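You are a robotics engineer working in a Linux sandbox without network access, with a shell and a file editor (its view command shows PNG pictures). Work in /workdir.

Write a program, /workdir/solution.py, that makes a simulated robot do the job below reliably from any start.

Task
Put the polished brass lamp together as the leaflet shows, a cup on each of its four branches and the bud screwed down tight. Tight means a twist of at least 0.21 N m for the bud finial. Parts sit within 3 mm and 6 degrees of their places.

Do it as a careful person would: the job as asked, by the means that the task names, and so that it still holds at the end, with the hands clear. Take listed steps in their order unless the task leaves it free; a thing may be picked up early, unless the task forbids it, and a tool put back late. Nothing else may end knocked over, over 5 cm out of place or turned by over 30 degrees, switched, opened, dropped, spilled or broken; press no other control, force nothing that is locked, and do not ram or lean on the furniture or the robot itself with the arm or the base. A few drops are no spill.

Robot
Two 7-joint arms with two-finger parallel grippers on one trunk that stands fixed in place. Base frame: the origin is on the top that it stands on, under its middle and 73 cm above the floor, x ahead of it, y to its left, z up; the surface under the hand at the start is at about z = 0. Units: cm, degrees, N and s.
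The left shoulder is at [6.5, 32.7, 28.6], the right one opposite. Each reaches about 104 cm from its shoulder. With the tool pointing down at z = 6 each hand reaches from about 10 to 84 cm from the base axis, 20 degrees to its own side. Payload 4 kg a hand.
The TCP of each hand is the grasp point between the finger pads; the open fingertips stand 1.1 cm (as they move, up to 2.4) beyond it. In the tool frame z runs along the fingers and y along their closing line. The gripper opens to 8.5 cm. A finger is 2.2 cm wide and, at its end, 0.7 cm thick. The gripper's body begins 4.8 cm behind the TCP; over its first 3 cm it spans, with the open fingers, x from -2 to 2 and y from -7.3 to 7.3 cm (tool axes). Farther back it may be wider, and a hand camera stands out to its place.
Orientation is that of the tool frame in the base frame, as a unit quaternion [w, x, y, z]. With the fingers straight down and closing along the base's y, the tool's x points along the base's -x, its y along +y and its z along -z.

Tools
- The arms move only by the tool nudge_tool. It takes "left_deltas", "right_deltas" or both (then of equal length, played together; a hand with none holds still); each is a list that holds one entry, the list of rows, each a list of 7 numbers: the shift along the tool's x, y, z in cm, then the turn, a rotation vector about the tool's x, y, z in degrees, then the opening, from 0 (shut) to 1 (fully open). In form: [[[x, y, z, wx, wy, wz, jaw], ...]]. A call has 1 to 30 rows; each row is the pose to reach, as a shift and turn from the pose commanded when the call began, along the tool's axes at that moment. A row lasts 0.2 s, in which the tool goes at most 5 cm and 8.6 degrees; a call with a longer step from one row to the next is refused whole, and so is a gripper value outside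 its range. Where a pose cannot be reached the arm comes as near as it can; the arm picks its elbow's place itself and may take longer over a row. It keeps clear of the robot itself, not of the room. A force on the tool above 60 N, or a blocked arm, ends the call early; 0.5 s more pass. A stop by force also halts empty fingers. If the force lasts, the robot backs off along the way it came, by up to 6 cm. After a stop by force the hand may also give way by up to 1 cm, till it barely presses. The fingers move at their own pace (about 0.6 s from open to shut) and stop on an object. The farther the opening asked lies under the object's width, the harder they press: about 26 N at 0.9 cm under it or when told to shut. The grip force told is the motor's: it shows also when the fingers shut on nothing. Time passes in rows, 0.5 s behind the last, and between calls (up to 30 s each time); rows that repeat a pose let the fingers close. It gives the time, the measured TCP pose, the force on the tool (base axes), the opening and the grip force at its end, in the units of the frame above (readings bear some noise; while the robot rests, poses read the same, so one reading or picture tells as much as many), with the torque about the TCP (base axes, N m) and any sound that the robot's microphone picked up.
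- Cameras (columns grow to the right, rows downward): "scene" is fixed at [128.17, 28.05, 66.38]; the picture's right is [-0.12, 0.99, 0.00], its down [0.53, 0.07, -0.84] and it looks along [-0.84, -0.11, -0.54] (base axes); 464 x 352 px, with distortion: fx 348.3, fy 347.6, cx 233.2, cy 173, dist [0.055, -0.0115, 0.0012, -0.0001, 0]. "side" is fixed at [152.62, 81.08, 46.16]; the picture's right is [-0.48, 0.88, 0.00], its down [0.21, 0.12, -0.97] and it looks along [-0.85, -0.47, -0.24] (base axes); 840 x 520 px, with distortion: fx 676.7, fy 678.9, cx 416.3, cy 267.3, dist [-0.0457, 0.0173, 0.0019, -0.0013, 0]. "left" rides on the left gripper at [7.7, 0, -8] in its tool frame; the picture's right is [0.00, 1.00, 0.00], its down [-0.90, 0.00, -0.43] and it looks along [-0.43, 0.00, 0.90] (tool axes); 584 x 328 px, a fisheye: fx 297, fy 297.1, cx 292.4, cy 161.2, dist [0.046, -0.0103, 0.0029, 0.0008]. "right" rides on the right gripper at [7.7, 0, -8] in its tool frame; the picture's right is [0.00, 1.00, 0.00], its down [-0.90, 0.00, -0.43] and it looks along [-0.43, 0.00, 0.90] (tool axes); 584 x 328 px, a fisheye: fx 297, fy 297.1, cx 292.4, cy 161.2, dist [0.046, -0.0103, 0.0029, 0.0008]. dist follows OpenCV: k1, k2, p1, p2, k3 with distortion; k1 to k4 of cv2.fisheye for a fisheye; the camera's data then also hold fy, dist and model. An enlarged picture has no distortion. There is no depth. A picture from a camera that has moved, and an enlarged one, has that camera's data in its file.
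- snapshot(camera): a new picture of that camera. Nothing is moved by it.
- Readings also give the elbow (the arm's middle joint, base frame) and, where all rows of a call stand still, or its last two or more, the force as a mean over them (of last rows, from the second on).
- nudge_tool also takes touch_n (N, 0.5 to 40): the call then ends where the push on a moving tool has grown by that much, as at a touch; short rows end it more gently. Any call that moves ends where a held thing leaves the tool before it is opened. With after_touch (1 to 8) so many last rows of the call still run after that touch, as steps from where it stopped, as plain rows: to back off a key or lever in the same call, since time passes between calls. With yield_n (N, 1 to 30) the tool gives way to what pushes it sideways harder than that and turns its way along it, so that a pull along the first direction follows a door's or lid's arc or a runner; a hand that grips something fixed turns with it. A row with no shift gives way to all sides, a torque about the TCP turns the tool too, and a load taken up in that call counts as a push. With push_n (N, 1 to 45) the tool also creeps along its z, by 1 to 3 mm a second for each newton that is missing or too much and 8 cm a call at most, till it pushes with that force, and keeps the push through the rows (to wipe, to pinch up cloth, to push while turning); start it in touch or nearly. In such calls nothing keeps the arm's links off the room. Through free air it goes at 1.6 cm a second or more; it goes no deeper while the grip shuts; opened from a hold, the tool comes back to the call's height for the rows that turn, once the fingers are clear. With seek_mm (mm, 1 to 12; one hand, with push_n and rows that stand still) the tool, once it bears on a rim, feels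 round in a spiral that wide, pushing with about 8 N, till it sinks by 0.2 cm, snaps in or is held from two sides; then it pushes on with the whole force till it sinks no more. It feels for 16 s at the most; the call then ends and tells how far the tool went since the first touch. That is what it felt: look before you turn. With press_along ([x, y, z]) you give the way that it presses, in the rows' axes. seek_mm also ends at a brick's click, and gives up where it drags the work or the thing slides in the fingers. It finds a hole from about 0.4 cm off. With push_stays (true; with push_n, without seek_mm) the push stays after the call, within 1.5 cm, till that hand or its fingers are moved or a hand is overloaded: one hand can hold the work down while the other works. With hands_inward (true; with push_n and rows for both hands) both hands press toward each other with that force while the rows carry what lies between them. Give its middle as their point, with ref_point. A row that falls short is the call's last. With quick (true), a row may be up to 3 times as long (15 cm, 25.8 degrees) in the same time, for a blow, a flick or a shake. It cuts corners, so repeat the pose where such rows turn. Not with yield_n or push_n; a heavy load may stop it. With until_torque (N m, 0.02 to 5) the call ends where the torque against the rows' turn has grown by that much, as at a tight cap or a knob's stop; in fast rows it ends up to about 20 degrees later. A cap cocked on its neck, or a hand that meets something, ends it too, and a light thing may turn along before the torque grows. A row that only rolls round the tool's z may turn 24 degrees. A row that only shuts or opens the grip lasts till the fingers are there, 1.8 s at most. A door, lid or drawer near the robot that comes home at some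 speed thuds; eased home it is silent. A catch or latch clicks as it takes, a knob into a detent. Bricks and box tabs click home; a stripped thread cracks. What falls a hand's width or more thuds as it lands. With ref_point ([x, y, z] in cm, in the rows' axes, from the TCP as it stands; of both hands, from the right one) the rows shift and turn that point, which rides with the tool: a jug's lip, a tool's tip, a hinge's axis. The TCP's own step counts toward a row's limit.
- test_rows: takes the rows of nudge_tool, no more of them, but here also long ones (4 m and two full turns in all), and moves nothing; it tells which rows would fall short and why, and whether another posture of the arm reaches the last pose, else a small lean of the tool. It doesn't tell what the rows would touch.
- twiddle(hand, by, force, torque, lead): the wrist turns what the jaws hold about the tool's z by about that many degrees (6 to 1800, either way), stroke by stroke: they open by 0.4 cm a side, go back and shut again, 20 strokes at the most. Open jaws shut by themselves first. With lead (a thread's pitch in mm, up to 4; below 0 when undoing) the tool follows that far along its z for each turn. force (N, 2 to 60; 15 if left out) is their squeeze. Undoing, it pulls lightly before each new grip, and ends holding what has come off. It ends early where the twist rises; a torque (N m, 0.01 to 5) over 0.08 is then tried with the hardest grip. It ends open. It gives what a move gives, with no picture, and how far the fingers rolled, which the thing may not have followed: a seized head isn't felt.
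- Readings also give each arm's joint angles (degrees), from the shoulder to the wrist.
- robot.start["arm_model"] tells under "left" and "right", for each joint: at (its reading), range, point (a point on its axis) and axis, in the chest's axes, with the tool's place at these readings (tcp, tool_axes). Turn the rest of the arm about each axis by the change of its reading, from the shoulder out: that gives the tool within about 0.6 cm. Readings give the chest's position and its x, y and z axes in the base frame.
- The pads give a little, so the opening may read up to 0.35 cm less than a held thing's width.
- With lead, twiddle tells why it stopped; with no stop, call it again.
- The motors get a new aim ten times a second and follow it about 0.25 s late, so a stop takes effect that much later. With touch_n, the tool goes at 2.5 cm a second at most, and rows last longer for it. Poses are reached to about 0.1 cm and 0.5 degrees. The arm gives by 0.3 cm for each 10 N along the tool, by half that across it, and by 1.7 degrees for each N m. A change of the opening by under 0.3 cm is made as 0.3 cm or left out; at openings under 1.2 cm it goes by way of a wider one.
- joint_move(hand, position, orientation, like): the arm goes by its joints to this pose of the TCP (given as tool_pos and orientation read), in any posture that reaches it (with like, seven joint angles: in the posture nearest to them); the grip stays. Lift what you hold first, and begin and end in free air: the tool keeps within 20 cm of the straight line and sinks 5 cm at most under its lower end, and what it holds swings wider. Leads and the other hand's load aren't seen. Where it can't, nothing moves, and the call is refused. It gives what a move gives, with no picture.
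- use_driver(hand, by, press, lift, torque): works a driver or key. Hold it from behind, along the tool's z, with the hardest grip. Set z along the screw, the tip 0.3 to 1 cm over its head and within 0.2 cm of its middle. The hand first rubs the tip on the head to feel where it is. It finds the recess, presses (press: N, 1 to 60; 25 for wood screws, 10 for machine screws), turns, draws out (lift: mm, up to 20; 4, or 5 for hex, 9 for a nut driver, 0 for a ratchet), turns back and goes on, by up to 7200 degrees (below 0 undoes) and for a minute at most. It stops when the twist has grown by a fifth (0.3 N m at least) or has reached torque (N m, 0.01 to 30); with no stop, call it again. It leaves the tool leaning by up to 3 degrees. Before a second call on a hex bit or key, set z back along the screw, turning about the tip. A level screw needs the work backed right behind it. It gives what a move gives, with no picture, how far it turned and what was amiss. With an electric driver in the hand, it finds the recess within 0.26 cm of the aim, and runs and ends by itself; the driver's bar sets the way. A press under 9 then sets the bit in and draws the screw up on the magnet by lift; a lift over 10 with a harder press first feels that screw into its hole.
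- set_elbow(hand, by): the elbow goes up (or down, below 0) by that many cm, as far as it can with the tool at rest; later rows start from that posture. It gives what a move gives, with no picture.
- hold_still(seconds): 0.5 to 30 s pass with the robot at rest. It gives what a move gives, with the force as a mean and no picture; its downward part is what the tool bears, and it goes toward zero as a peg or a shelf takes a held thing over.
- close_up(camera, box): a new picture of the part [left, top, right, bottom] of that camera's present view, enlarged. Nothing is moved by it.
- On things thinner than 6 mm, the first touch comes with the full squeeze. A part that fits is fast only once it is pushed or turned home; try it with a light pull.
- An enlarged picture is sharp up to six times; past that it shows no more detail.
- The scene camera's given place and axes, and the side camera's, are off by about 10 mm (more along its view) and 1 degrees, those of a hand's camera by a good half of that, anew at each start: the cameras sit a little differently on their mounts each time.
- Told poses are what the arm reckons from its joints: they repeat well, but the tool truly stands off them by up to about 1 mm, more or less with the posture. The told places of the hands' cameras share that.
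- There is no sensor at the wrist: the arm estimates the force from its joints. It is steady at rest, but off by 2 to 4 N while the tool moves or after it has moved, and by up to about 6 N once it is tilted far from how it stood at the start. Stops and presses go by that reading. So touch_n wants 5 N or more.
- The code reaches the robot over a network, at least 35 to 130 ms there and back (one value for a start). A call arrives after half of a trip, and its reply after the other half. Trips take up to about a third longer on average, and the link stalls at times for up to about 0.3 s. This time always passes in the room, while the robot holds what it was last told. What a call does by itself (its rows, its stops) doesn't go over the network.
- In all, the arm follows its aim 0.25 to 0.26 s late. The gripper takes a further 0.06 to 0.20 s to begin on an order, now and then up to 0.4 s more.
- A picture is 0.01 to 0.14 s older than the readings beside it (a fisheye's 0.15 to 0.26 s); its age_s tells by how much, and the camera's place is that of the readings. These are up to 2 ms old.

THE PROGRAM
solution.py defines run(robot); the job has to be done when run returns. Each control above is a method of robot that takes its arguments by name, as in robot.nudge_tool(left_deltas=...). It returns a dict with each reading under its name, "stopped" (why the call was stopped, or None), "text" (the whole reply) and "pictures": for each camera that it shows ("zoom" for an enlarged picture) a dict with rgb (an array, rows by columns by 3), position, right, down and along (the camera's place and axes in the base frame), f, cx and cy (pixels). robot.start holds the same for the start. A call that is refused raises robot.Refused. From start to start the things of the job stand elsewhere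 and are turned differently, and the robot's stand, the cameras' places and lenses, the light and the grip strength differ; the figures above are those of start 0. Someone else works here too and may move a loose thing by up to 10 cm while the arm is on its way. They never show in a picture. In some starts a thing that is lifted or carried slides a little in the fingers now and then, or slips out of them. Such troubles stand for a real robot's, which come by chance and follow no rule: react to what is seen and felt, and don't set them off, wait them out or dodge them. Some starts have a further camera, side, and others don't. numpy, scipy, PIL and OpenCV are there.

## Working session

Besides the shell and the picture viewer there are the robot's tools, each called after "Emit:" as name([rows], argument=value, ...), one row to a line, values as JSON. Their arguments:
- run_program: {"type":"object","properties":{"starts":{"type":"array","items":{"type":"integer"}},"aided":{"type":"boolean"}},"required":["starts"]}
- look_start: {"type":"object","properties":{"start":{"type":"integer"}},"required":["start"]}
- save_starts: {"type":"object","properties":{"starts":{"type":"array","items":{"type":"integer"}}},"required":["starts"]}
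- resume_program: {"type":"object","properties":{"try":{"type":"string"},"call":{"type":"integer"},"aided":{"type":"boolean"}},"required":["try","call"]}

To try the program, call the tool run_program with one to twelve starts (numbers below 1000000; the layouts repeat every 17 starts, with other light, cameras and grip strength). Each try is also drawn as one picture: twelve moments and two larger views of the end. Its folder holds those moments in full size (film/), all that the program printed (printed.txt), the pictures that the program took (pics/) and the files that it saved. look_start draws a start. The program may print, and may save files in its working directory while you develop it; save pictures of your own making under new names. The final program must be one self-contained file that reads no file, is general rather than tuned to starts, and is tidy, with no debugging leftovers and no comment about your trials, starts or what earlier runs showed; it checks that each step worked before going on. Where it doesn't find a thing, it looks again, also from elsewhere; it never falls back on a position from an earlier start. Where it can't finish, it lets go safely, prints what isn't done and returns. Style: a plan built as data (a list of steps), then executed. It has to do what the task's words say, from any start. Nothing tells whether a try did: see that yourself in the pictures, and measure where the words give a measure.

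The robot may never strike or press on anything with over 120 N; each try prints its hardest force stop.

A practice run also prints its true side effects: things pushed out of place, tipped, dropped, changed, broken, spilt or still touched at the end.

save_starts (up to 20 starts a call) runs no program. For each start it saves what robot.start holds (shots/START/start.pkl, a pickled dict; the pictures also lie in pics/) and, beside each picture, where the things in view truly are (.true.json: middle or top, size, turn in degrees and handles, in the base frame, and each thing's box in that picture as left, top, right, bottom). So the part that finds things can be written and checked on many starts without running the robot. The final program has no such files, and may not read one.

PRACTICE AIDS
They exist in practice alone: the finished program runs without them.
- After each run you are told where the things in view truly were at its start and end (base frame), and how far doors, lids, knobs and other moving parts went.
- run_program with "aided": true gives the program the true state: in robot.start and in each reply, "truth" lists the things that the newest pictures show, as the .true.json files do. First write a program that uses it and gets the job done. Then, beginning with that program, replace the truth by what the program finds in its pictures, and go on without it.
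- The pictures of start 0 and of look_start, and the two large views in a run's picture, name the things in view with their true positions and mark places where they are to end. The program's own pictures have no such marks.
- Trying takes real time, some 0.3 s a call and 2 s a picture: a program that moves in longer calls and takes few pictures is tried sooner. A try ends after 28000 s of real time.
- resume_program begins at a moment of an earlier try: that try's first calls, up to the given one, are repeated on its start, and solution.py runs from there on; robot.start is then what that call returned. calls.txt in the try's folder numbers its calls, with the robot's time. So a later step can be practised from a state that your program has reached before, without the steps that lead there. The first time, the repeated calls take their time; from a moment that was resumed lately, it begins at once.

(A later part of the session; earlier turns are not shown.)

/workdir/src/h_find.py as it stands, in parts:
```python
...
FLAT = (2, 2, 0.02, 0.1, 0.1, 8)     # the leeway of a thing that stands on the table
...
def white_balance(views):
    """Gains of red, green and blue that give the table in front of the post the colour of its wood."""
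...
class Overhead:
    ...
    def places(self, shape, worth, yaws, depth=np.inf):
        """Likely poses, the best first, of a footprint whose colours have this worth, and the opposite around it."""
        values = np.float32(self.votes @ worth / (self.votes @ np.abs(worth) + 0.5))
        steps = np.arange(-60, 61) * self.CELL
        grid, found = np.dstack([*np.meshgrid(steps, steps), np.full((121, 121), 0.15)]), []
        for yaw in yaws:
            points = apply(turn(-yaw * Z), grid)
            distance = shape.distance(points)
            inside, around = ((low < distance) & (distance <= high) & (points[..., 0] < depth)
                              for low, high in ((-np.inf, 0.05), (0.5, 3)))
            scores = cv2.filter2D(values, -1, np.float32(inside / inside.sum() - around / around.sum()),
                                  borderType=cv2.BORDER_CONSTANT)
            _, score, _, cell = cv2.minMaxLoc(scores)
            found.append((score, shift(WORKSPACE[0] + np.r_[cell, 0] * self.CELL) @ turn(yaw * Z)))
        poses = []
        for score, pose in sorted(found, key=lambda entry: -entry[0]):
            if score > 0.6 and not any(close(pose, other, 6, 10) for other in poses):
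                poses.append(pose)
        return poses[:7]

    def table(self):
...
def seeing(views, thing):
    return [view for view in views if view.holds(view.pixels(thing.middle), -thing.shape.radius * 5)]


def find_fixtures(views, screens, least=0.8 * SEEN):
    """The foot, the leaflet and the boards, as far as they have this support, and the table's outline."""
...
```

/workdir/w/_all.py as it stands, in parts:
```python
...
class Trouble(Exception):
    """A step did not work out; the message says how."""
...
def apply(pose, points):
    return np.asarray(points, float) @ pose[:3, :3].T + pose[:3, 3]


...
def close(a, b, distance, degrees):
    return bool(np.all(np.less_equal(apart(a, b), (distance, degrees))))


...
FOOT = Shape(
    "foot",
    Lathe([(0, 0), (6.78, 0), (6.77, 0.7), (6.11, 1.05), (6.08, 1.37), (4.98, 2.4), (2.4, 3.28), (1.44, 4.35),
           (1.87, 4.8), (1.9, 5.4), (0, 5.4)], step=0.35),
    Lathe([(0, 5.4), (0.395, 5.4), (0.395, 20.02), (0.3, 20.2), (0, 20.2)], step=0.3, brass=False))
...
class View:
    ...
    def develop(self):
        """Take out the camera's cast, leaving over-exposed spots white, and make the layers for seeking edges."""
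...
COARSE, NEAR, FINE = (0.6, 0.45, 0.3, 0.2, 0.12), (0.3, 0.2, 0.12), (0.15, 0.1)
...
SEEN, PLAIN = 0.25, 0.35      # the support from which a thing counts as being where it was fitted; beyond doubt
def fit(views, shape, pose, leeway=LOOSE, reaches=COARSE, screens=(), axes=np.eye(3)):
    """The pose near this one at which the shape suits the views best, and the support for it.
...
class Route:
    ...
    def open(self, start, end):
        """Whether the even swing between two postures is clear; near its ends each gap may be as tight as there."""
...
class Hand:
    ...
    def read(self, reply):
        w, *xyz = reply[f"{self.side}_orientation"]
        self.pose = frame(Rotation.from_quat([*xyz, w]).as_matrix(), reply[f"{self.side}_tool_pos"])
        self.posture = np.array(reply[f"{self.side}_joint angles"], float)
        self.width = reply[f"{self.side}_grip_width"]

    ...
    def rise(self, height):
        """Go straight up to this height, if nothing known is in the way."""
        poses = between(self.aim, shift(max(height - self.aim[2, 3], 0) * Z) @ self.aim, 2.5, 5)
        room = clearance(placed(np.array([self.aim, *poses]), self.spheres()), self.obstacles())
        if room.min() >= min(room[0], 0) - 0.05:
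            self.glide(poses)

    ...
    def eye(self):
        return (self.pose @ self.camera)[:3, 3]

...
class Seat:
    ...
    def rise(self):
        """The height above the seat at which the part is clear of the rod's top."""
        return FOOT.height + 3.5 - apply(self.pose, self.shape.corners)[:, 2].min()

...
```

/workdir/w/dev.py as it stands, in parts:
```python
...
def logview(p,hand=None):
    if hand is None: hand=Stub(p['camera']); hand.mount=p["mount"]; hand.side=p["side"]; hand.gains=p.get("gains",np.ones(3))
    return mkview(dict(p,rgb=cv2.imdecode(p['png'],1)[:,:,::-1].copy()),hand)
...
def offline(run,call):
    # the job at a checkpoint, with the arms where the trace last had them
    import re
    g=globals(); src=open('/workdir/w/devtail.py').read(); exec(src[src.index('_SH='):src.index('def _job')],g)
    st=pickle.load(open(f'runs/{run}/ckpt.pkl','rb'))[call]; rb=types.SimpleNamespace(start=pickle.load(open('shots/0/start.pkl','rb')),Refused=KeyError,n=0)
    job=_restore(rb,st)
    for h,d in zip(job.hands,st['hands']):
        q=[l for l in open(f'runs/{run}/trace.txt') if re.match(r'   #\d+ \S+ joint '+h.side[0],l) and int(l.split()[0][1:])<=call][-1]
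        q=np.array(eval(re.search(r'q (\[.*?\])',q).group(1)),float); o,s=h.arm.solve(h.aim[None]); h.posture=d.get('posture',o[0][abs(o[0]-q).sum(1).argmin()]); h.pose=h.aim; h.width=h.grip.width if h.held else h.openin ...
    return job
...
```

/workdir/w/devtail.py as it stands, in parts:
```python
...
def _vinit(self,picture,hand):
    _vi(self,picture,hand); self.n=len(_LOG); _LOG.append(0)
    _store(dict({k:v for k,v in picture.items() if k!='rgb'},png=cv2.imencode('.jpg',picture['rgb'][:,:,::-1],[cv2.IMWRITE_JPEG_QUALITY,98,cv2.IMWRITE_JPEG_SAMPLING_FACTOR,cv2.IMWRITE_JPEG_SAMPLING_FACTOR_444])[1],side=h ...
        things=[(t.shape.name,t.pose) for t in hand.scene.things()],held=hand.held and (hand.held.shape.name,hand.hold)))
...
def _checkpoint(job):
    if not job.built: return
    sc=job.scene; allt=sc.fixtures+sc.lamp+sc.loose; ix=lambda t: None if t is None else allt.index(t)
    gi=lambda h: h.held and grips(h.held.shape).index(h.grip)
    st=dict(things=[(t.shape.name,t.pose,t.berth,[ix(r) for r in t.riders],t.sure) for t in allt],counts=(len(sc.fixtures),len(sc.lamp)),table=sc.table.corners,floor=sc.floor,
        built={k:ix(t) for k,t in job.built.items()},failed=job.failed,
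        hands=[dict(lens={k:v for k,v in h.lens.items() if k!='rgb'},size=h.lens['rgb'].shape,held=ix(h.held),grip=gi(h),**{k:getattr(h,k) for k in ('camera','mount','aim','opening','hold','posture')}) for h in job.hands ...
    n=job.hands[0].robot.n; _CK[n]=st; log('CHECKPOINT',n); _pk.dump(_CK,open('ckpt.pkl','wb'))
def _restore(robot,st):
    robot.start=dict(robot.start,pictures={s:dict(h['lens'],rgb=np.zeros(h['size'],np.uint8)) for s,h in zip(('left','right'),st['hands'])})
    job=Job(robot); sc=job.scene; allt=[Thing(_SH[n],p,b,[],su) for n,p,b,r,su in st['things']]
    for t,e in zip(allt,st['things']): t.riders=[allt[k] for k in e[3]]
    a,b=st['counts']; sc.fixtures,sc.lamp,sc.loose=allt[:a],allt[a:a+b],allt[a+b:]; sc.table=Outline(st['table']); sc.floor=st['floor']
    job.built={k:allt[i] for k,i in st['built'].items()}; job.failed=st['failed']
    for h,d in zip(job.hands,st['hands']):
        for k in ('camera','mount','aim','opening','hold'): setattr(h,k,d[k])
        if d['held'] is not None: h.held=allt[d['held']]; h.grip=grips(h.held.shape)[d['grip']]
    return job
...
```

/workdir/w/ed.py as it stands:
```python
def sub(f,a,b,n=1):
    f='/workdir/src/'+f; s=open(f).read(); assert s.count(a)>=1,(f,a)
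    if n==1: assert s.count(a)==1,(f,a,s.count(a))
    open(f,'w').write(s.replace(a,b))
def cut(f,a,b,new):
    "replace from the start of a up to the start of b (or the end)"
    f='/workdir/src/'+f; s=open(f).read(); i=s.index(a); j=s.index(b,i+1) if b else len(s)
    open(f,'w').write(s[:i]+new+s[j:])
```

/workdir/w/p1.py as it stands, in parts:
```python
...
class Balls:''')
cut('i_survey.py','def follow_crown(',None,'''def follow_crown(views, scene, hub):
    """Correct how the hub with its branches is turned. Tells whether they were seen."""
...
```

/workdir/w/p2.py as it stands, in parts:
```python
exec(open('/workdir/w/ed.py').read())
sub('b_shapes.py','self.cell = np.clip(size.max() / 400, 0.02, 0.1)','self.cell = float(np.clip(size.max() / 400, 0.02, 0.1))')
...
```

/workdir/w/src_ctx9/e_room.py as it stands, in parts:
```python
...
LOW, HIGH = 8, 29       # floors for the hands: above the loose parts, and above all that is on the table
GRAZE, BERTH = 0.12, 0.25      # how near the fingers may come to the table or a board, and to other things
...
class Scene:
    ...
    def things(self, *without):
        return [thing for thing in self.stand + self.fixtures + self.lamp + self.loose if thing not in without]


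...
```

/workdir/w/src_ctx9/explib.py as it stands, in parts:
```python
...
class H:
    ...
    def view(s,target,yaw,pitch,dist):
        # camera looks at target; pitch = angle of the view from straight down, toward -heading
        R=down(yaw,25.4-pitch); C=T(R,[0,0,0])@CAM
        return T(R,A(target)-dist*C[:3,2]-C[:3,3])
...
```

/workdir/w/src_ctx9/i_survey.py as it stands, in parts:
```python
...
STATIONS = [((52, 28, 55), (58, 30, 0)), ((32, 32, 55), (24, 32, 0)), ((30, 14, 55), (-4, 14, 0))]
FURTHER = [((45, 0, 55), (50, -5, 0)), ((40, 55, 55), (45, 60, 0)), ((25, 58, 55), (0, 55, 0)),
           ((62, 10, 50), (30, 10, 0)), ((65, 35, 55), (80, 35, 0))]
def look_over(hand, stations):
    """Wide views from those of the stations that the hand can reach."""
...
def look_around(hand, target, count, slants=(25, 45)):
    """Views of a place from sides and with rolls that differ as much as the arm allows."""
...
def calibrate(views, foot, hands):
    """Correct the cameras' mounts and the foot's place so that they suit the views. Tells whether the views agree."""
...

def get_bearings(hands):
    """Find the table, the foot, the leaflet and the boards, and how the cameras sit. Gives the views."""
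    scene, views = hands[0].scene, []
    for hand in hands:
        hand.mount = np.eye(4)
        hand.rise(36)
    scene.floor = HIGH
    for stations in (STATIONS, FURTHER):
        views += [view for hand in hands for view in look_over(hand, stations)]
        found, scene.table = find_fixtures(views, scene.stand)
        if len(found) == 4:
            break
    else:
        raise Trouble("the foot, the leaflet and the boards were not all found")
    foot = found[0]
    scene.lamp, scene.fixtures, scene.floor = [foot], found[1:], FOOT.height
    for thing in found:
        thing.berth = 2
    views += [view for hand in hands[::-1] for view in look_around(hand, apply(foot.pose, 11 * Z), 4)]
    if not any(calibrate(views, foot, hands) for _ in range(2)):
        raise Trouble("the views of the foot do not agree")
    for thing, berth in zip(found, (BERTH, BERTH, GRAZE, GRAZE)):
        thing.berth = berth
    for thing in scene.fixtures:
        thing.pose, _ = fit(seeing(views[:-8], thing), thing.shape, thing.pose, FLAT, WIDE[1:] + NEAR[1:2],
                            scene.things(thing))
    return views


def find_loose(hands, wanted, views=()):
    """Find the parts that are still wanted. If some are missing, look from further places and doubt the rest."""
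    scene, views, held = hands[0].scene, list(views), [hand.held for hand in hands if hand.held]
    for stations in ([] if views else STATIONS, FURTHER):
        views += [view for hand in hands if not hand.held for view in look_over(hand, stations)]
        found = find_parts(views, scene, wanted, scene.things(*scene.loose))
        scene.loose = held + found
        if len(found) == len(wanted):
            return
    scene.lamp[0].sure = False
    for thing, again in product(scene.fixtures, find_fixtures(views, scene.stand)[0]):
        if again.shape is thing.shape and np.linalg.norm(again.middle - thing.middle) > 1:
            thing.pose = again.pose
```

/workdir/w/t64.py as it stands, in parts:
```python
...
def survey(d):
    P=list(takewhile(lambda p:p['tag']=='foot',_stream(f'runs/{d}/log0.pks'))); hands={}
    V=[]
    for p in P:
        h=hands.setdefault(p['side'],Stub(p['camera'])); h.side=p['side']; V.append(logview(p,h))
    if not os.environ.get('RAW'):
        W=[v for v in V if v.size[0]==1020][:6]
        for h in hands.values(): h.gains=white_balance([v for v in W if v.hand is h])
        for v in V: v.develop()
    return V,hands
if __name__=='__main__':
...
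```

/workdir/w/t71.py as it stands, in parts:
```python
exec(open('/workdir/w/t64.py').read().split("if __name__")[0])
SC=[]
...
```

```bash
cd /workdir && cat > w/p3.py <<'E'
exec(open('/workdir/w/ed.py').read())
sub('h_find.py','''        poses = []
        for score, pose in sorted(found, key=lambda entry: -entry[0]):
            if score > 0.6 and not any(close(pose, other, 6, 10) for other in poses):
                poses.append(pose)
        return poses[:7]
''','''        found.sort(key=lambda entry: -entry[0])
        poses = []
        for score, pose in found:
            if score > max(0.6, 0.88 * found[0][0]) and not any(close(pose, other, 6, 6) for other in poses):
                poses.append(pose)
        return poses[:8]
''')
cut('i_survey.py','def get_bearings','def find_loose','''def get_bearings(hands):
    """Find the table, the foot, the leaflet and the boards, and how the cameras see and sit. Gives the views."""
    scene, views = hands[0].scene, []

    def lay_out(least):
        found, scene.table = find_fixtures(views, scene.stand, least)
        scene.lamp, scene.fixtures = found[:1], found[1:]
        return len(found) == 4

    for hand in hands:
        hand.rise(36)
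    scene.floor = HIGH
    for hand in hands:
        hand.mount, hand.gains = np.eye(4), np.ones(3)
        own = look_over(hand, STATIONS)
        hand.gains = white_balance(own)
        views += [view.develop() for view in own]
    if not lay_out(0.4 * SEEN):
        views += [view for hand in hands for view in look_over(hand, FURTHER)]
        if not lay_out(0.4 * SEEN):
            raise Trouble("the foot, the leaflet and the boards were not all found")
    foot, scene.floor = scene.lamp[0], FOOT.height
    for thing in (foot, *scene.fixtures):
        thing.berth = 2
    close_views = [view for hand in hands[::-1] for view in look_around(hand, apply(foot.pose, 11 * Z), 4)]
    if not any(calibrate(views + close_views, foot, hands) for _ in range(2)) or not lay_out(0.8 * SEEN):
        raise Trouble("the views do not agree")
    scene.lamp = [foot]
    for thing, berth in zip((foot, *scene.fixtures), (BERTH, BERTH, GRAZE, GRAZE)):
        thing.berth = berth
    for thing in scene.fixtures:
        thing.pose, _ = fit(seeing(views, thing), thing.shape, thing.pose, FLAT, NEAR[:2], scene.things(thing))
    return views + close_views


''')
E
python w/p3.py; cat src/l_job.py; grep -n "class Thing" -A32 src/e_room.py; grep -n "class Scene" -A50 src/e_room.py
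```

```text
# ------------------------------------------------------------------------------------------------------ job

@dataclass
class Survey:
    """Find the foot, on which all else is built, and the loose parts."""
    name: str

    def advance(self, job):
        """Do the next thing that the step needs. Tells whether the step is over."""
        find_loose(job.hands, KIT, get_bearings(job.hands))
        job.built[self.name] = job.scene.lamp[0]
        return True


@dataclass
class Put:
    """Put a part on what an earlier step put in place: at this pose in its frame, from so high above it."""
    name: str
    shape: Shape
    on: str
    at: np.ndarray
    depth: float

    def advance(self, job):
        seat = Seat(self.shape, job.built[self.on], self.at, self.depth)
        for hand in job.hands:
            if part := hand.held:
                job.clear_up_doubts()
                if part.shape is self.shape and part.sure and put_on(hand, seat):
                    return job.adopt(self.name, part, seat)
                return job.regrip(hand, seat)
        if part := job.fallen_onto(seat):
            if seat.offset(part.pose)[1] < HOME:
                return job.adopt(self.name, part, seat)
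            return take_off(job.hands, part, seat)
        job.clear_up_doubts()
        return job.fetch(seat)


@dataclass
class Tighten:
    """Screw down what an earlier step put on the rod, to this height and with this torque in N m."""
    name: str
    part: str
    height: float
    torque: float

    def advance(self, job):
        bud, foot = job.built[self.part], job.built["foot"]
        job.clear_up_doubts()
        firm = screw_down(job.hands, bud, self.torque)
        views = inspect(job.hands, apply(foot.pose, 14 * Z), (35, 50))
        follow(foot, views, FLAT)
        bud.pose = foot.pose @ shift(self.height * Z)
        follow(bud, views, SLIDING, doubted=foot)
        if not firm or bud.pose[2, 3] > self.height + 0.3:
            raise Trouble("the bud is not down and tight")
        job.built[self.name] = bud
        return True


@dataclass
class Check:
    """See that the parts of these steps are still on their seats; where one is not, its step is to do again."""
    name: str
    parts: list

    def advance(self, job):
        foot = job.built["foot"]
        job.clear_up_doubts()
        views = inspect(job.hands, apply(foot.pose, 12 * Z))
        follow(foot, views, FLAT)
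        for name in self.parts:
            if locate(job.built[name], views, ALOFT) is None:
                job.disown(name)
        if all(name in job.built for name in self.parts):
            job.built[self.name] = foot
        return True


def on_rod(name, shape, height):
    return Put(name, shape, "foot", shift(height * Z), FOOT.height - height)


PLAN = [
    Survey("foot"),
    on_rod("stout stem", STOUT, 5.4),
    on_rod("hub", HUB, 9.4),
    *(Put(f"branch {k}", BRANCH, "hub", socket, 1.7) for k, socket in enumerate(SOCKETS, 1)),
    on_rod("slim stem", SLIM, 11.6),
    on_rod("dish", DISH, 16.6),
    on_rod("bud", BUD, 19.75),
    Tighten("tightening the bud", "bud", 19.0, 0.21),
    *(Put(f"cup {k}", CUP, f"branch {k}", shift(PIN), 1.0) for k in (1, 2, 3, 4)),
    Check("last look", [f"cup {k}" for k in (1, 2, 3, 4)])]


class Job:
    """The hands, what is known of the table, and how far the lamp has got."""

    def __init__(self, robot):
        self.scene = Scene()
        self.hands = left, right = Hand(robot, "left", self.scene), Hand(robot, "right", self.scene)
        left.other, right.other = right, left
        self.built, self.failed = {}, []

    def left_to_do(self):
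        return [step for step in PLAN if step.name not in self.built]

    def missing(self):
        """The kinds of the parts that are neither on the lamp nor in a hand."""
        kinds = list(KIT)
        for part in self.scene.lamp[1:] + [hand.held for hand in self.hands if hand.held]:
            kinds.remove(part.shape)
        return kinds

    def clear_up_doubts(self):
        """Look for the lamp and for loose parts that were not where they should be, or not seen well."""
        scene, held, searched = self.scene, [hand.held for hand in self.hands], False
        if not scene.lamp[0].sure:
            find_lamp(self.hands)
        scene.floor = LOW
        for _ in KIT:
            doubtful = [part for part in scene.loose if not part.sure and part not in held]
            if doubtful and not review(self.hands, doubtful[0].middle):
                doubtful[0].sure = True
                if not searched:
                    find_loose(self.hands, self.missing())
                searched = True
        scene.floor = GRAZE

    def fallen_onto(self, seat):
        """The part, if one has left the fingers above this seat and is now seen on it."""
        for part in self.scene.loose:
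            if part.shape is seat.shape and not part.sure and seat.offset(part.pose)[0] < 1.5:
                views = inspect(self.hands, apply(seat.pose, seat.shape.middle), (35, 50))
                for height in np.arange(0, min(seat.depth, 1.7), 0.6):
                    trial = Thing(part.shape, shift(height * Z) @ seat.matched(part.pose))
                    pose = locate(trial, views, (0.1, 0.1, 0.4, 2, 2, 10))
                    if pose is not None:
                        part.pose, part.sure = pose, True
                        return part
        return None

    def fetch(self, seat):
        """Pick up a part for the seat. If none is free, the fingers may brush a neighbour, or it is taken away."""
        scene = self.scene
        parts = [part for part in scene.loose if part.shape is seat.shape]
        if not parts:
            find_loose(self.hands, self.missing())
            raise Trouble(f"no {seat.shape.name} was seen")
        neighbours = [[other] for other in scene.loose if other not in parts
                      and any(np.linalg.norm(other.middle - part.middle) < 10 for part in parts)]
        for berth, choice in [(BERTH, parts), (-0.15, parts), *product([BERTH], neighbours)]:
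            for thing in [scene.fixtures[0], *scene.loose]:
                thing.berth = berth
            if option := choose(self.hands, choice, seat, self.failed):
                break
        else:
            for part in parts:
                part.sure = False
            raise Trouble(f"no {seat.shape.name} can be gripped")
        part, stance = option
        log('   take', stance.hand.side, _pp(part.pose), 'lean %.0f' % angle(stance.grip.tool[:3, 2], -Z), 'w', stance.grip.width, 'cost %.1f' % stance.cost, 'tool', stance.contact[:3, 2])  #DEV
        self.failed.append(stance.contact)
        take(stance, part)
        self.failed.pop()

    def regrip(self, hand, seat):
        """Get rid of a grip that does not suit the seat."""
        if not (hand.held.shape is seat.shape is BRANCH and hand.held.sure and hand_over(hand, seat)):
            put_away(hand)

    def adopt(self, name, part, seat):
        log('   seated', untwist(inverse(seat.matched(part.pose)) @ part.pose).round(2))  #DEV
        part.pose, part.berth = seat.matched(part.pose), BERTH
        self.scene.loose.remove(part)
        self.scene.lamp.append(part)
        seat.base.riders.append(part)
        self.built[name] = part
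        return True

    def disown(self, name):
        part = self.built.pop(name)
        self.scene.lamp.remove(part)
        self.scene.loose.append(part)
        part.sure = False
        for thing in self.scene.lamp:
            thing.riders = [rider for rider in thing.riders if rider is not part]

    def do(self, step):
        for _ in range(20):
            _checkpoint(self)  #DEV
            try:
                if step.advance(self):
                    return
            except (Trouble, self.hands[0].robot.Refused) as trouble:
                print(f"{step.name}: {trouble}")
                log('TROUBLE', trouble)  #DEV
        raise Trouble("too many attempts")

    def withdraw(self):
        """Put down what is still held, and take the hands away."""
        for hand in self.hands:
            try:
                if hand.held:
                    put_away(hand)
                hand.park()
            except (Trouble, hand.robot.Refused) as trouble:
                print(trouble)


def run(robot):
    job = Job(robot)
    try:
        for _ in range(len(PLAN) + 8):
            if job.left_to_do():
                job.do(job.left_to_do()[0])
    except Exception as trouble:        # whatever it was, the hands still have to let go safely
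        print(f"Giving up: {trouble}.")
    job.withdraw()
    left = ", ".join(step.name for step in job.left_to_do())
    print(f"Not done: {left}." if left else "The lamp is put together.")
27:class Thing:
28-    """A shape in the room, the berth that the robot gives it, and the parts that have been put on it."""
29-    shape: Shape
30-    pose: np.ndarray
31-    berth: float = BERTH
32-    riders: list = field(default_factory=list)
33-    sure: bool = True       # seen well enough to plan a grip on it
34-
35-    def move(self, pose):
36-        for rider in self.riders:
37-            rider.move(pose @ inverse(self.pose) @ rider.pose)
38-        self.pose = pose
39-
40-    @property
41-    def middle(self):
42-        return apply(self.pose, self.shape.middle)
43-
44-    def distance(self, points):
45-        return self.shape.distance(apply(inverse(self.pose), points))
46-
47-    @property
48-    def bounds(self):
49-        corners = apply(self.pose, self.shape.corners)
50-        return corners.min(0), corners.max(0)
51-
52-
53-def merged(base, others):
54-    """A thing with others on it, as one shape that has its frame and its middle."""
55-    shape = Shape(base.shape.name, *(piece.moved(inverse(base.pose) @ thing.pose)
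56-                                     for thing in (base, *others) for piece in thing.shape.pieces))
57-    shape.middle = base.shape.middle
58-    return shape
59-
76:class Scene:
77-    """What is known to stand on the table. Until it has been looked over, the hands stay above a high floor."""
78-
79-    def __init__(self):
80-        self.stand = [Thing(POST, np.eye(4), 0.5), *(Thing(ARM_BASE, shift((6, y, 0)), 0.5) for y in (33, -33))]
81-        self.fixtures, self.lamp, self.loose = [], [], []
82-        self.floor, self.table = HIGH, None
83-
84-    def ground(self, points):
85-        """The height of the table, or of the board, at each point."""
86-        level = np.atleast_2d(points) * (1, 1, 0) + 0.4 * Z
87-        return 0.8 * np.any([0 * level[:, 0], *(thing.distance(level) < 0 for thing in self.fixtures
88-                                               if thing.shape is not LEAFLET)], axis=0)
89-
90-    def rested(self, shape, pose):
91-        """The pose set straight, if the part all but stands upright, and down on what is under it."""
92-        if shape is not BRANCH and angle(pose[:3, 2], Z) < 6:
93-            pose = tipped(pose, Z, shape.middle)
94-        skin = apply(pose, shape.skin)
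95-        gap = np.percentile(skin[:, 2] - self.ground(skin), 0.2)
96-        return shift(-gap * Z) @ pose if abs(gap) < 0.4 else pose
97-
98-    def things(self, *without):
99-        return [thing for thing in self.stand + self.fixtures + self.lamp + self.loose if thing not in without]
100-
101-
102-def placed(poses, spheres):
103-    """Spheres that ride on each of many poses."""
104-    centres = spheres[:, :3] @ np.swapaxes(poses[..., :3, :3], -1, -2) + poses[..., None, :3, 3]
105-    return np.concatenate([centres, np.broadcast_to(spheres[:, 3:], (*centres.shape[:-1], 1))], axis=-1)
106-
107-
108-def gaps(spheres, obstacles, floor, enough=2.0):
109-    """For the floor and for each obstacle's berth, what is left of its distance to each set of spheres."""
110-    flat, count = spheres.reshape(-1, 4), spheres.shape[-2]
111-    table = np.full((1 + len(obstacles), len(flat) // count), float(enough))
112-    table[0] = np.minimum((flat[:, 2] - flat[:, 3]).reshape(-1, count).min(1) - floor, enough)
113-    reach = flat[:, 3] + enough
114-    lows, highs = (flat[:, :3].T - reach).copy(), (flat[:, :3].T + reach).copy()
115-    for row, obstacle in zip(table[1:], obstacles):
116-        low, high = obstacle.bounds + obstacle.berth * np.array([[-1], [1]])
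117-        near = np.flatnonzero((lows[0] < high[0]) & (highs[0] > low[0]) & (lows[1] < high[1]) & (highs[1] > low[1])
118-                              & (lows[2] < high[2]) & (highs[2] > low[2]))
119-        if len(near):
120-            np.minimum.at(row, near // count, obstacle.distance(flat[near, :3]) - flat[near, 3] - obstacle.berth)
121-    return table.reshape(len(table), *spheres.shape[:-2])
122-
123-
124-def clearance(spheres, obstacles, floor=-np.inf):
125-    return gaps(spheres, obstacles, floor).min(0)
126-
```

```bash
cd /workdir && cat > w/p3.py <<'E'
exec(open('/workdir/w/ed.py').read())
cut('i_survey.py','def get_bearings','def find_loose','''def first_look(hand):
    """Wide views from the stations, by which the camera's colours are also set right."""
    hand.mount, hand.gains = np.eye(4), np.ones(3)
    views = look_over(hand, STATIONS)
    if not views:
        raise Trouble(f"the {hand.side} camera has no view of the table")
    hand.gains = white_balance(views)
    for view in views:
        view.develop()
    return views


def get_bearings(hands):
    """Find the table, the foot, the leaflet and the boards, and how the cameras sit. Gives the views."""
    scene = hands[0].scene

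    def lay_out(least):
        found, scene.table = find_fixtures(views, scene.stand, least)
        if len(found) == 4:
            scene.lamp, scene.fixtures = found[:1], found[1:]
        return len(found) == 4

    for hand in hands:
        hand.rise(36)
    scene.floor = HIGH
    views = [view for hand in hands for view in first_look(hand)]
    if not lay_out(0.4 * SEEN):
        views += [view for hand in hands for view in look_over(hand, FURTHER)]
        if not lay_out(0.4 * SEEN):
            raise Trouble("the foot, the leaflet and the boards were not all found")
    foot, scene.floor = scene.lamp[0], FOOT.height
    for thing in (foot, *scene.fixtures):
        thing.berth = 2
    close_views = [view for hand in hands[::-1] for view in look_around(hand, apply(foot.pose, 11 * Z), 4)]
    if not any(calibrate(views + close_views, foot, hands) for _ in range(2)) or not lay_out(0.8 * SEEN):
        raise Trouble("the views do not agree")
    scene.lamp, foot.berth = [foot], BERTH
    for thing, berth in zip(scene.fixtures, (BERTH, GRAZE, GRAZE)):
        thing.pose, _ = fit(seeing(views, thing), thing.shape, thing.pose, FLAT, NEAR[:2], scene.things(thing))
        thing.berth = berth
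    return views + close_views


''')
s=open('/workdir/w/devtail.py').read()
s=s.replace("side=hand.side,w=hand.width,","side=hand.side,gains=hand.gains,w=hand.width,").replace("('camera','mount','aim','opening','hold','posture')","('camera','mount','gains','aim','opening','hold','posture')").replace("        for k in ('camera','mount','aim','opening','hold'): setattr(h,k,d[k])","        for k in ('camera','mount','aim','opening','hold'): setattr(h,k,d[k])\n        h.gains=d.get('gains',np.ones(3))")
open('/workdir/w/devtail.py','w').write(s)
s=open('/workdir/w/t64.py').read()
s=s.replace("        for v in V: v.develop()\n","        for v,p in zip(V,P):\n            if np.allclose(p.get('gains',1),1): v.develop()\n").replace("V.append(logview(p,h))","h.gains=p.get('gains',np.ones(3)); V.append(logview(p,h))")
open('/workdir/w/t64.py','w').write(s)
E
python w/p3.py; grep -c gains w/devtail.py; cat src/k_skills.py
```

```text
3
# --------------------------------------------------------------------------------------------------- skills

# The leeway of a part on the table, in the other hand or on the lamp, in the own fingers, and of what takes a part.
LAID, ALOFT, PINCHED = (0.6, 0.6, 0.15, 3, 3, 12), (0.3, 0.3, 0.3, 4, 4, 4), (0.4, 0.05, 0.4, 1.5, 8, 1.5)
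TAKING = {FOOT: (0.2, 0.2, 0.03, 0.2, 0.2, 1), HUB: (0.2, 0.2, 0.05, 0.5, 0.5, 6), BRANCH: (0.3, 0.3, 0.1, 1, 1, 3)}
SLIDING = (0.06, 0.06, 0.4, 1, 1, 2)      # of a part on its seat
HOVER = 1.8     # how high a part is held over the mouth of its seat while it is lined up


def glance(hand, thing):
    return hand.look(thing.middle, 2 * thing.shape.radius + 3)


def locate(thing, views, leeway, reaches=COARSE):
    """The pose near the expected one at which the views show a thing, or none."""
    if not views:
        return None
    hand = views[-1].hand
    screens = [*hand.scene.things(thing, *hand.scene.fixtures), hand.other.fingers]
    pose, support = fit(views, thing.shape, thing.pose, leeway, reaches, screens)
    if thing.shape is HUB and not thing.riders and leeway is not ASKEW:
        pose = by_sockets(views, pose, screens)
    log('      locate', thing.shape.name, untwist(inverse(thing.pose) @ pose).round(2), 'support %.2f' % support, 'brass %.2f' % brass_share(views[-1], thing.shape, pose, screens), pose[:3, 3], 'v', views[-1].n)  #DEV
    return pose if support > SEEN else None


def follow(thing, views, leeway, reaches=COARSE, doubted=None):
    """Correct where a thing is; if the views do not show it there, it (or what it is part of) has to be looked for."""
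    pose = locate(thing, views, leeway, reaches)
    if pose is None:
        (doubted or thing).sure = False
        raise Trouble(f"the {thing.shape.name} is not where it was")
    thing.move(pose)


def find_held(hand, views, leeway):
    """Correct how the held part sits in the fingers, also if it has slid. Tells whether the views show it."""
    part = hand.held
    screens = [*hand.scene.stand, *hand.scene.lamp] + [hand.fingers] * (views[0].hand is not hand)

    def attempt(x, z, swing):
        start = hand.pose @ twist((x, 0, z, 0, swing, 0)) @ hand.hold
        return fit(views, part.shape, start, leeway, COARSE, screens, hand.pose[:3, :3])

    def search(*swings):
        pose, support = best(attempt(*slid) for slid in product((0, 0.7, -0.7), (0, 0.7, -0.7), swings))
        return pose, support if support > PLAIN else support - 0.06      # a faint match may be one by chance

    pose, support = attempt(0, 0, 0)
    if support < PLAIN or not close(pose, part.pose, 0.35, 5):
        pose, support = best([(pose, support), search(0, 14, -14)])
    if support < PLAIN:
        pose, support = best([(pose, support), search(28, -28, 44, -44)])
    log('      measure', len(views), part.shape.name, untwist(inverse(hand.pose) @ pose @ inverse(hand.hold)).round(2), 'support %.2f' % support, pose[:3, 3], 'v', views[-1].n)  #DEV
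    if support > SEEN:
        part.pose, hand.hold = pose, inverse(hand.pose) @ pose
    return support > SEEN


def measure(hand):
    """Look at the held part with the hand's own camera."""
    part = hand.held
    part.sure = find_held(hand, [glance(hand, part)], PINCHED)
    if not part.sure:
        raise Trouble(f"the {part.shape.name} is not seen in the fingers")


def come_in(stance, part, leeway):
    """From behind a part, look and bring the open fingers around it. Gives the part's pose in them."""
    hand, views, tool = stance.hand, [], inverse(part.pose) @ stance.contact
    for back in (3.5, 2.5):
        views.append(glance(hand, part))
        follow(part, views, leeway)
        if leeway is LAID:
            part.pose = hand.scene.rested(part.shape, part.pose)
        if not close(part.pose @ tool, stance.contact, 0.6, 8):
            hand.slide(stance.contact @ shift(-BACK * Z))
            raise Trouble(f"the {part.shape.name} has shifted")
        hand.slide(part.pose @ tool @ shift(-back * Z))
    if not hand.slide(part.pose @ tool, 0.3, touch_n=8):
        part.sure = False
        hand.slide(hand.aim @ shift(-BACK * Z), 1.5)
        raise Trouble(f"the fingers met something on their way to the {part.shape.name}")
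    return inverse(tool)


def grasp(stance, part, leeway):
    hand, hold = stance.hand, come_in(stance, part, leeway)
    hand.set_fingers(0)
    hand.grip = stance.grip
    if abs(hand.width - stance.grip.width) > min(0.45, stance.grip.width / 2):
        part.sure = False
        release(hand)
        raise Trouble(f"the fingers missed the {part.shape.name}")
    hand.held, hand.hold = part, hold


def release(hand):
    """Let go and draw back along the fingers."""
    hand.held = None
    hand.set_fingers(hand.grip.opening)
    hand.slide(hand.aim @ shift(-BACK * Z), 1.5)


def get_behind(stance):
    stance.hand.other.park()
    stance.hand.prepare(stance.grip.opening)
    if not stance.hand.travel(stance.outer):
        raise Trouble(f"the {stance.hand.side} arm has no way to its grip")


def take(stance, part):
    get_behind(stance)
    grasp(stance, part, LAID)
    stance.hand.slide(shift(RISE * Z) @ stance.hand.aim, 1.0)
    measure(stance.hand)


def at_lamp(hands, part, choice, rise):
    """Get behind a part that is on the lamp, for one of these grips. Gives the stance."""
    options = [stance for hand in hands
               for stance in islice(Reach(hand, alike(part.shape, part.pose), choice, rise, part).nearest(), 1)]
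    if not options:
        raise Trouble(f"the {part.shape.name} cannot be gripped on the lamp")
    stance = min(options, key=lambda stance: stance.cost)
    get_behind(stance)
    return stance


def take_off(hands, part, seat):
    """Lift a part that has stuck above its seat off the lamp again."""
    rise = seat.rise - seat.offset(part.pose)[1]
    stance = at_lamp(hands, part, [grip for grip in grips(part.shape) if grip.final], rise)
    grasp(stance, part, ALOFT)
    stance.hand.slide(shift(rise * Z) @ stance.hand.aim, 0.5)


def lower(hand, level, marks, touch=6, wiggle=0):
    """Lead the held part straight down past a level till it touches, slowly about the marked heights above it."""
    start, poses = hand.aim @ hand.hold, []
    height = start[2, 3] - level
    while height > -0.8:
        height -= 0.1 if any(-0.9 < height - mark < 0.6 for mark in marks) else 0.45
        sway = turn(wiggle * bearing(60 * len(poses), 90))
        poses.append(shift((level + height - start[2, 3]) * Z) @ start @ sway @ inverse(hand.hold))
    hand.glide(poses, touch_n=touch)


def set_down(hand, ways):
    """Leave the held part in a free place, in one of these ways of resting. Tells whether there was one."""
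    part, (poses, costs) = hand.held, rests(hand.scene, hand.held, ways)
    stance = len(poses) and hand.reach(Reach(hand, poses, [hand.as_held], RISE).nearest(costs), "upper")
    if not stance:
        return False
    with suppress(Trouble):
        measure(hand)
        hand.slide(shift(2 * Z) @ stance.pose @ inverse(hand.hold))
    lower(hand, stance.pose[2, 3], [0])
    release(hand)
    follow(part, [glance(hand, part)], LAID)
    return True


def put_away(hand):
    """Leave the held part on the table, resting as steadily as the grip allows."""
    shape = hand.held.shape
    if not any(set_down(hand, [way]) for way in resting(shape)[:3]):
        raise Trouble(f"there is no place for the {shape.name}")


def hand_over(giver, seat):
    """Pass the held part to the other hand, in a grip that suits the seat. Tells whether that worked."""
    taker, part = giver.other, giver.held
    for posture, stance in islice(meetings(giver, seat), 3):
        taker.park()
        if not giver.travel(posture):
            continue
        measure(giver)
        giver.slide(stance.pose @ inverse(giver.hold))
        taker.prepare(stance.grip.opening)
        if taker.travel(stance.outer):
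            try:
                grasp(stance, part, ALOFT)
            except Trouble as trouble:
                print(trouble)
                continue
            release(giver)
            giver.park()
            measure(taker)
            return True
    taker.park()
    for grip in grips(part.shape):
        grip.cost += 3 * (grip.width == giver.grip.width)
    return False


def onlookers(stance, seat):
    """The hands that watch a part go onto its seat, each in its place: the free one from two sides, or the holder."""
    hand, watcher, spheres = stance.hand, stance.hand.other, hand_spheres(stance.grip.opening)
    path = np.array([stance.contact @ shift(-BACK * Z), *(shift(up * Z) @ stance.contact for up in range(0, 18, 4))])
    claimed = Balls(np.concatenate([*placed(path, spheres), hand.arm.links(stance.outer)]), 3)
    hovering, target = (shift((seat.depth + HOVER) * Z) @ pose for pose in (stance.contact, seat.pose))
    target, screens = target[:3, 3], [Balls(placed(hovering, spheres), 0)]
    watcher.prepare(OPEN)
    tools = np.concatenate([viewpoints(watcher, target, slants, distance, (0, 30, -30), screens)
                            for slants, distance in (((50, 62, 74), 25), ((42, 62), 34))])
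    rays = (tools @ watcher.camera)[:, :3, 3] - target
    end_on = ramp(abs(unit(rays * (1, 1, 0)) @ seat.base.pose[:3, 0]), 0.75, 0.95) * (seat.base.shape is BRANCH)
    drawbacks = np.linalg.norm(rays, axis=1) / 3 + 5 * end_on
    likeness = 3 * ramp(parallax(watcher, tools, target, (hovering @ hand.camera)[:3, 3]), 70, 20)
    for _ in range(2):
        if watcher.visit(tools, drawbacks + likeness, [claimed]):
            yield watcher
            angles = parallax(watcher, tools, target, watcher.eye)
            likeness = np.where(angles > 35, 6 * ramp(angles, 70, 35), np.inf)
    yield hand


def whole_lamp(hand):
    return hand.look(apply(hand.scene.lamp[0].pose, 12 * Z), 28)


def register(views, base):
    """Correct the pose of views from one place so that they show a thing of the lamp where it is reckoned to be."""
    seen = locate(base, views, ASKEW, NEAR)
    for view in views if seen is not None else []:
        view.told = base.pose @ inverse(seen) @ view.told
    return views


def sight_seat(views, seat, reaches):
    """Correct where the thing that takes a part is; where the views show too little of it, go by the whole crown."""
    pose, watcher = locate(seat.base, views, TAKING[seat.base.shape], reaches), views[0].hand
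    if pose is not None:
        seat.base.move(pose)
    elif seat.base.shape is not FOOT and not watcher.held:
        follow_crown(views, watcher.scene)


def line_up(stance, seat):
    """Bring the held part down to just above its seat and see exactly how the two stand. Gives an onlooker."""
    hand, part, eyes = stance.hand, stance.hand.held, onlookers(stance, seat)
    measure(hand)
    eye = next(eyes)
    sights = [[whole_lamp(eye)]]
    follow(hand.scene.lamp[0], sights[0], FLAT, WIDE[2:] + NEAR)
    sight_seat(sights[0], seat, COARSE)
    if not Reach(hand, [seat.matched(part.pose)], [hand.as_held], seat.rise).feasible():
        raise Trouble(f"the {part.shape.name} or the lamp has shifted")
    hand.slide(shift((seat.depth + HOVER) * Z) @ seat.matched(part.pose) @ inverse(hand.hold))
    measure(hand)
    sights[0].append(eye.look(part.pose[:3, 3], 12))
    sights += [[whole_lamp(second), second.look(part.pose[:3, 3], 12)] for second in islice(eyes, 1)]
    sight_seat(sum(sights, []), seat, NEAR)
    find_held(hand, [register(views, seat.base)[-1] for views in sights], ALOFT)
    if angle(part.pose[:3, 2], Z) > 8:
        raise Trouble(f"the {part.shape.name} has turned in the fingers")
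    return eye


def is_down(part, seat, eye, height):
    """Whether an onlooker, or else the hand that holds it, sees the part upright and so near above its seat."""
    pose = locate(part, register([whole_lamp(eye)], seat.base), SLIDING)
    if pose is None and eye.other.held:
        measure(eye.other)
        pose = part.pose
    log('      home?', pose is not None and np.round(seat.offset(pose), 2))  #DEV
    if pose is None or angle(pose[:3, 2], Z) > 5:
        return False
    beside, above = seat.offset(pose)
    return beside < 0.35 and -0.4 < above < height


def insert(hand, seat, eye):
    """Lower the held part home from above its seat, feeling for the way in if it stands on the rim."""
    part, goal = hand.held, seat.matched(hand.held.pose)

    def height():
        return seat.offset(part.pose)[1]

    for aside in (0 * X, *(0.2 * bearing(azimuth, 90) for azimuth in (0, 180, 60, 240, 120, 300))):
        hand.settle(shift(aside + (seat.depth + 0.7) * Z) @ goal)
        lower(hand, goal[2, 3], [seat.depth, 0])
        log('      short %.2f' % height())  #DEV
        if height() < seat.depth - (0.8 if part.shape is BRANCH else 0.3):
            break
    else:
        hand.scene.lamp[0].sure = False
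        raise Trouble(f"the {part.shape.name} did not find its way in")
    for touch, wiggle in ((12, 0), (12, 1), (16, 1.5)):
        if height() < seat.near + 0.3 and is_down(part, seat, eye, seat.near):
            return
        lower(hand, goal[2, 3], [height(), 0], touch, wiggle)
        measure(hand)
        log('      pushed %.2f' % height())  #DEV
        if angle(part.pose[:3, 2], Z) > 5:
            raise Trouble(f"the {part.shape.name} has turned in the fingers")
    if not is_down(part, seat, eye, seat.near):
        raise Trouble(f"the {part.shape.name} did not go home")


def put_on(hand, seat):
    """Put the held part on its seat and let go. Tells whether the grip allows it."""
    part, foot, seating = hand.held, hand.scene.lamp[0], seat.reach(hand, [hand.as_held])
    square_to_post = np.cos(4 * np.radians(angle(seating.poses[:, :3, 0], foot.pose[:3, 3] * (1, 1, 0)))) + 1
    hand.other.park()
    stance = hand.reach(seating.nearest(3 * square_to_post * (part.shape is HUB)), "upper")
    if not stance:
        return False
    try:
        eye = line_up(stance, seat)
        insert(hand, seat, eye)
    except Trouble:
        hand.slide(shift((seat.rise - seat.offset(part.pose)[1]) * Z) @ hand.aim if hand.held
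                   else hand.aim @ shift(-BACK * Z), 0.5)
        raise
    release(hand)
    part.pose = seat.matched(part.pose)
    part.sure = is_down(part, seat, eye, HOME)
    hand.other.park()
    if not part.sure:
        raise Trouble(f"the {part.shape.name} is not seen on its seat")
    return True


def screw_down(hands, bud, torque):
    """Turn the bud from above till it stands firm against more than the torque. Tells whether it did."""
    upright = [grip for grip in grips(BUD) if grip.tool[2, 2] < -0.999 and abs(grip.tool[0, 3]) < 0.1]
    stance = at_lamp(hands, bud, [grip for grip in upright if grip.width > 3], 0)
    hand, firm = stance.hand, False
    come_in(stance, bud, ALOFT)
    hand.grip = stance.grip
    for margin in (1.45, 1.45, 1.45, 1.45, 1.45, 1.3, 1.3, 1.2, 1.2):       # less, should the fingers slip
        rolled, stopped = hand.twiddle(1800, margin * torque)
        if firm := stopped and rolled < 20:
            hand.twiddle(10, 1.8 * torque)
            break
    hand.opening = stance.grip.opening
    hand.slide(hand.aim @ shift(-BACK * Z), 1.5)
    return firm
```

```bash
cd /workdir && cat w/tr.sh w/tt.sh; for s in 103 104; do grep -a -n "fingers missed" runs/026_start$s/trace.txt | head -2; n=$(grep -a -n "fingers missed" runs/026_start$s/trace.txt | head -1 | cut -d: -f1); sed -n "$((n-16)),$((n+1))p" runs/026_start$s/trace.txt | cut -c1-210; done
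```

```text
#!/bin/bash
# tr.sh run: the outline of a trace
grep -aE '^(STEP|TROUBLE|ALL|real|   take|   seated|      (short|pushed|twiddle|lamp|crown)|Trace|[A-Za-z<_>.]*(Error|Trouble)|PRINT Giv)|REFUSED' /workdir/runs/$1/trace.txt | sed -E 's/ z\[[^]]*\] x\[[^]]*\]//; s/ tool \[.*//; s/ +/ /g' | cut -c1-${2:-110} | tr '\n' '|' | sed 's/|STEP/\nSTEP/g'; echo
#!/bin/bash
# tt.sh RUN: troubles only, for each start of a run
for d in /workdir/runs/$1_start*; do echo -n "${d##*start}: "; awk '/^STEP/{s=substr($0,6)} /^TROUBLE/{t=substr($0,9); if(s t==p) n++; else {if(n)printf "x%d ",n+1; n=0; printf "| %s: %s ",s,t}; p=s t} /^PRINT the/{printf "| %s: (%s) ",s,substr($0,7)} /pushed/{printf "| %s: push %s ",s,$2} /REFUSED/{r++} /^(ALL|NOT) DONE|^Traceback|Error/{e=e" "$0} /^real/{z=sprintf("real %d cpu %d MB %d",$2,$4,$6)} END{if(n)printf "x%d ",n+1; print "|| refused",r+0,e,z}' $d/trace.txt | sed 's/ the / /g' | cut -c1-${2:-900}; done
612:PRINT cup 3: the fingers missed the cup
613:TROUBLE the fingers missed the cup
      locate cup [ 0.05 -0.02  0.01 -0.5   1.07  0.  ] support 0.55 brass 0.78 [30.07 11.34 13.84] v 160
      home? [0.06 0.01]
   #614 1321s/2266 joint r q [-48, -4, 2, 82, 0, 102, 50] dq 2  -> [23.99, -54.02, 46.01] F [0.8, -1.7, 0.7] w 8.52 
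   seated [ 0.  0.  0.  0. -0. -0.]
STEP cup 3
CHECKPOINT 614
   take left (28.69 -35.60 0.80) z[0.00 0.00 1.00] x[1.00 -0.00 -0.00] lean 15 w 4.3 cost 1.6 tool [-0.18 -0.18 -0.97]
   #615 1336s/2285 joint l q [63, 63, -3, 38, -12, 74, 74] dq 3  -> [30.3, -34.0, 11.59] F [0.6, 1.5, -0.6] w 5.92 
      locate cup [ 0.11 -0.01  0.04  0.02 -0.42  0.  ] support 0.63 brass 0.69 [ 28.8  -35.61   0.84] v 161
   #618 1338s/2288 nudge l [-0.06, -0.07, 4.48, 0.0, -0.0, -0.0, 0.69]  -> [29.54, -34.9, 7.32] F [1.4, 0.9, 0.0] w 5.92 
      locate cup [ 0.01  0.    0.04  0.02 -0.44  0.  ] support 0.32 brass 0.00 [ 28.8  -35.61   0.84] v 162
   #621 1340s/2291 nudge l [-0.0, -0.0, 1.0, 0.0, -0.0, -0.0, 0.69]  -> [29.4, -35.11, 6.36] F [0.6, 1.3, 0.3] w 5.92 
   #622 1343s/2294 nudge l [0.0, 0.0, 2.5, 0.0, 0.0, 0.0, 0.69] {'touch_n': 8} -> [28.86, -35.5, 3.91] F [-0.3, 1.1, 0.2] w 5.92 
   #623 1344s/2295 nudge l [0.0, 0.0, 0.0, 0.0, 0.0, 0.0, 0.0]  -> [28.88, -35.49, 3.87] F [-0.1, 1.1, 0.2] w 0.0 
   #624 1346s/2297 nudge l [0.0, 0.0, 0.0, 0.0, 0.0, 0.0, 0.69]  -> [28.88, -35.49, 3.87] F [-0.3, 1.2, 0.2] w 5.88 
   #625 1347s/2299 nudge l [-0.0, 0.0, -8.0, 0.0, 0.0, 0.0, 0.69]  -> [30.33, -34.04, 11.72] F [1.5, 0.7, -0.9] w 5.88 
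PRINT cup 3: the fingers missed the cup
TROUBLE the fingers missed the cup
648:PRINT cup 3: the fingers missed the cup
649:TROUBLE the fingers missed the cup
      home? [ 0.06 -0.05]
   #660 1360s/2367 joint r q [-7, 31, 1, 51, -18, 98, 50] dq 0  -> [59.33, -30.71, 39.84] F [-1.0, 3.2, 0.3] w 8.48 
   #661 1363s/2370 joint r q [-41, -4, 8, 83, 0, 102, 49] dq 8  -> [23.97, -54.02, 46.01] F [-1.0, 0.8, 0.2] w 8.48 
   seated [ 0.  0.  0. -0. -0.  0.]
STEP cup 3
CHECKPOINT 661
   take left (59.72 37.23 0.80) z[-0.00 -0.00 1.00] x[1.00 0.00 0.00] lean 15 w 4.3 cost 1.1 tool [-0.18  0.18 -0.97]
   #662 1373s/2385 joint l q [2, 51, -2, 64, 11, 76, 38] dq 2  -> [61.33, 35.67, 11.69] F [-1.2, -3.6, 1.0] w 5.89 
      locate cup [ 0.01 -0.04 -0.03 -0.07  0.01  0.  ] support 0.65 brass 0.85 [59.73 37.19  0.77] v 168
   #665 1375s/2389 nudge l [0.03, 0.02, 4.49, -0.0, 0.0, -0.0, 0.69]  -> [60.49, 36.42, 7.28] F [0.2, -1.9, 3.2] w 5.89 
      locate cup [ 0.   -0.   -0.03 -0.08  0.01  0.  ] support 0.32 brass 0.00 [59.73 37.19  0.77] v 169
   #668 1377s/2392 nudge l [0.0, -0.0, 1.0, -0.0, -0.0, -0.0, 0.69]  -> [60.32, 36.59, 6.33] F [1.1, -2.2, 3.2] w 5.89 
   #669 1380s/2395 nudge l [-0.0, 0.0, 2.5, 0.0, 0.0, 0.0, 0.69] {'touch_n': 8} -> [59.89, 37.07, 3.93] F [0.4, -1.8, 2.2] w 5.89 
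   #670 1381s/2396 nudge l [0.0, 0.0, 0.0, 0.0, 0.0, 0.0, 0.0]  -> [59.9, 37.06, 3.95] F [0.5, -1.8, 2.4] w 0.0 
   #671 1383s/2398 nudge l [0.0, 0.0, 0.0, 0.0, 0.0, 0.0, 0.69]  -> [59.89, 37.06, 3.95] F [0.5, -1.7, 2.4] w 5.89 
   #672 1385s/2400 nudge l [0.0, 0.0, -8.0, 0.0, 0.0, 0.0, 0.69]  -> [61.34, 35.56, 11.63] F [-0.3, -0.5, -0.2] w 5.89 
PRINT cup 3: the fingers missed the cup
TROUBLE the fingers missed the cup
```

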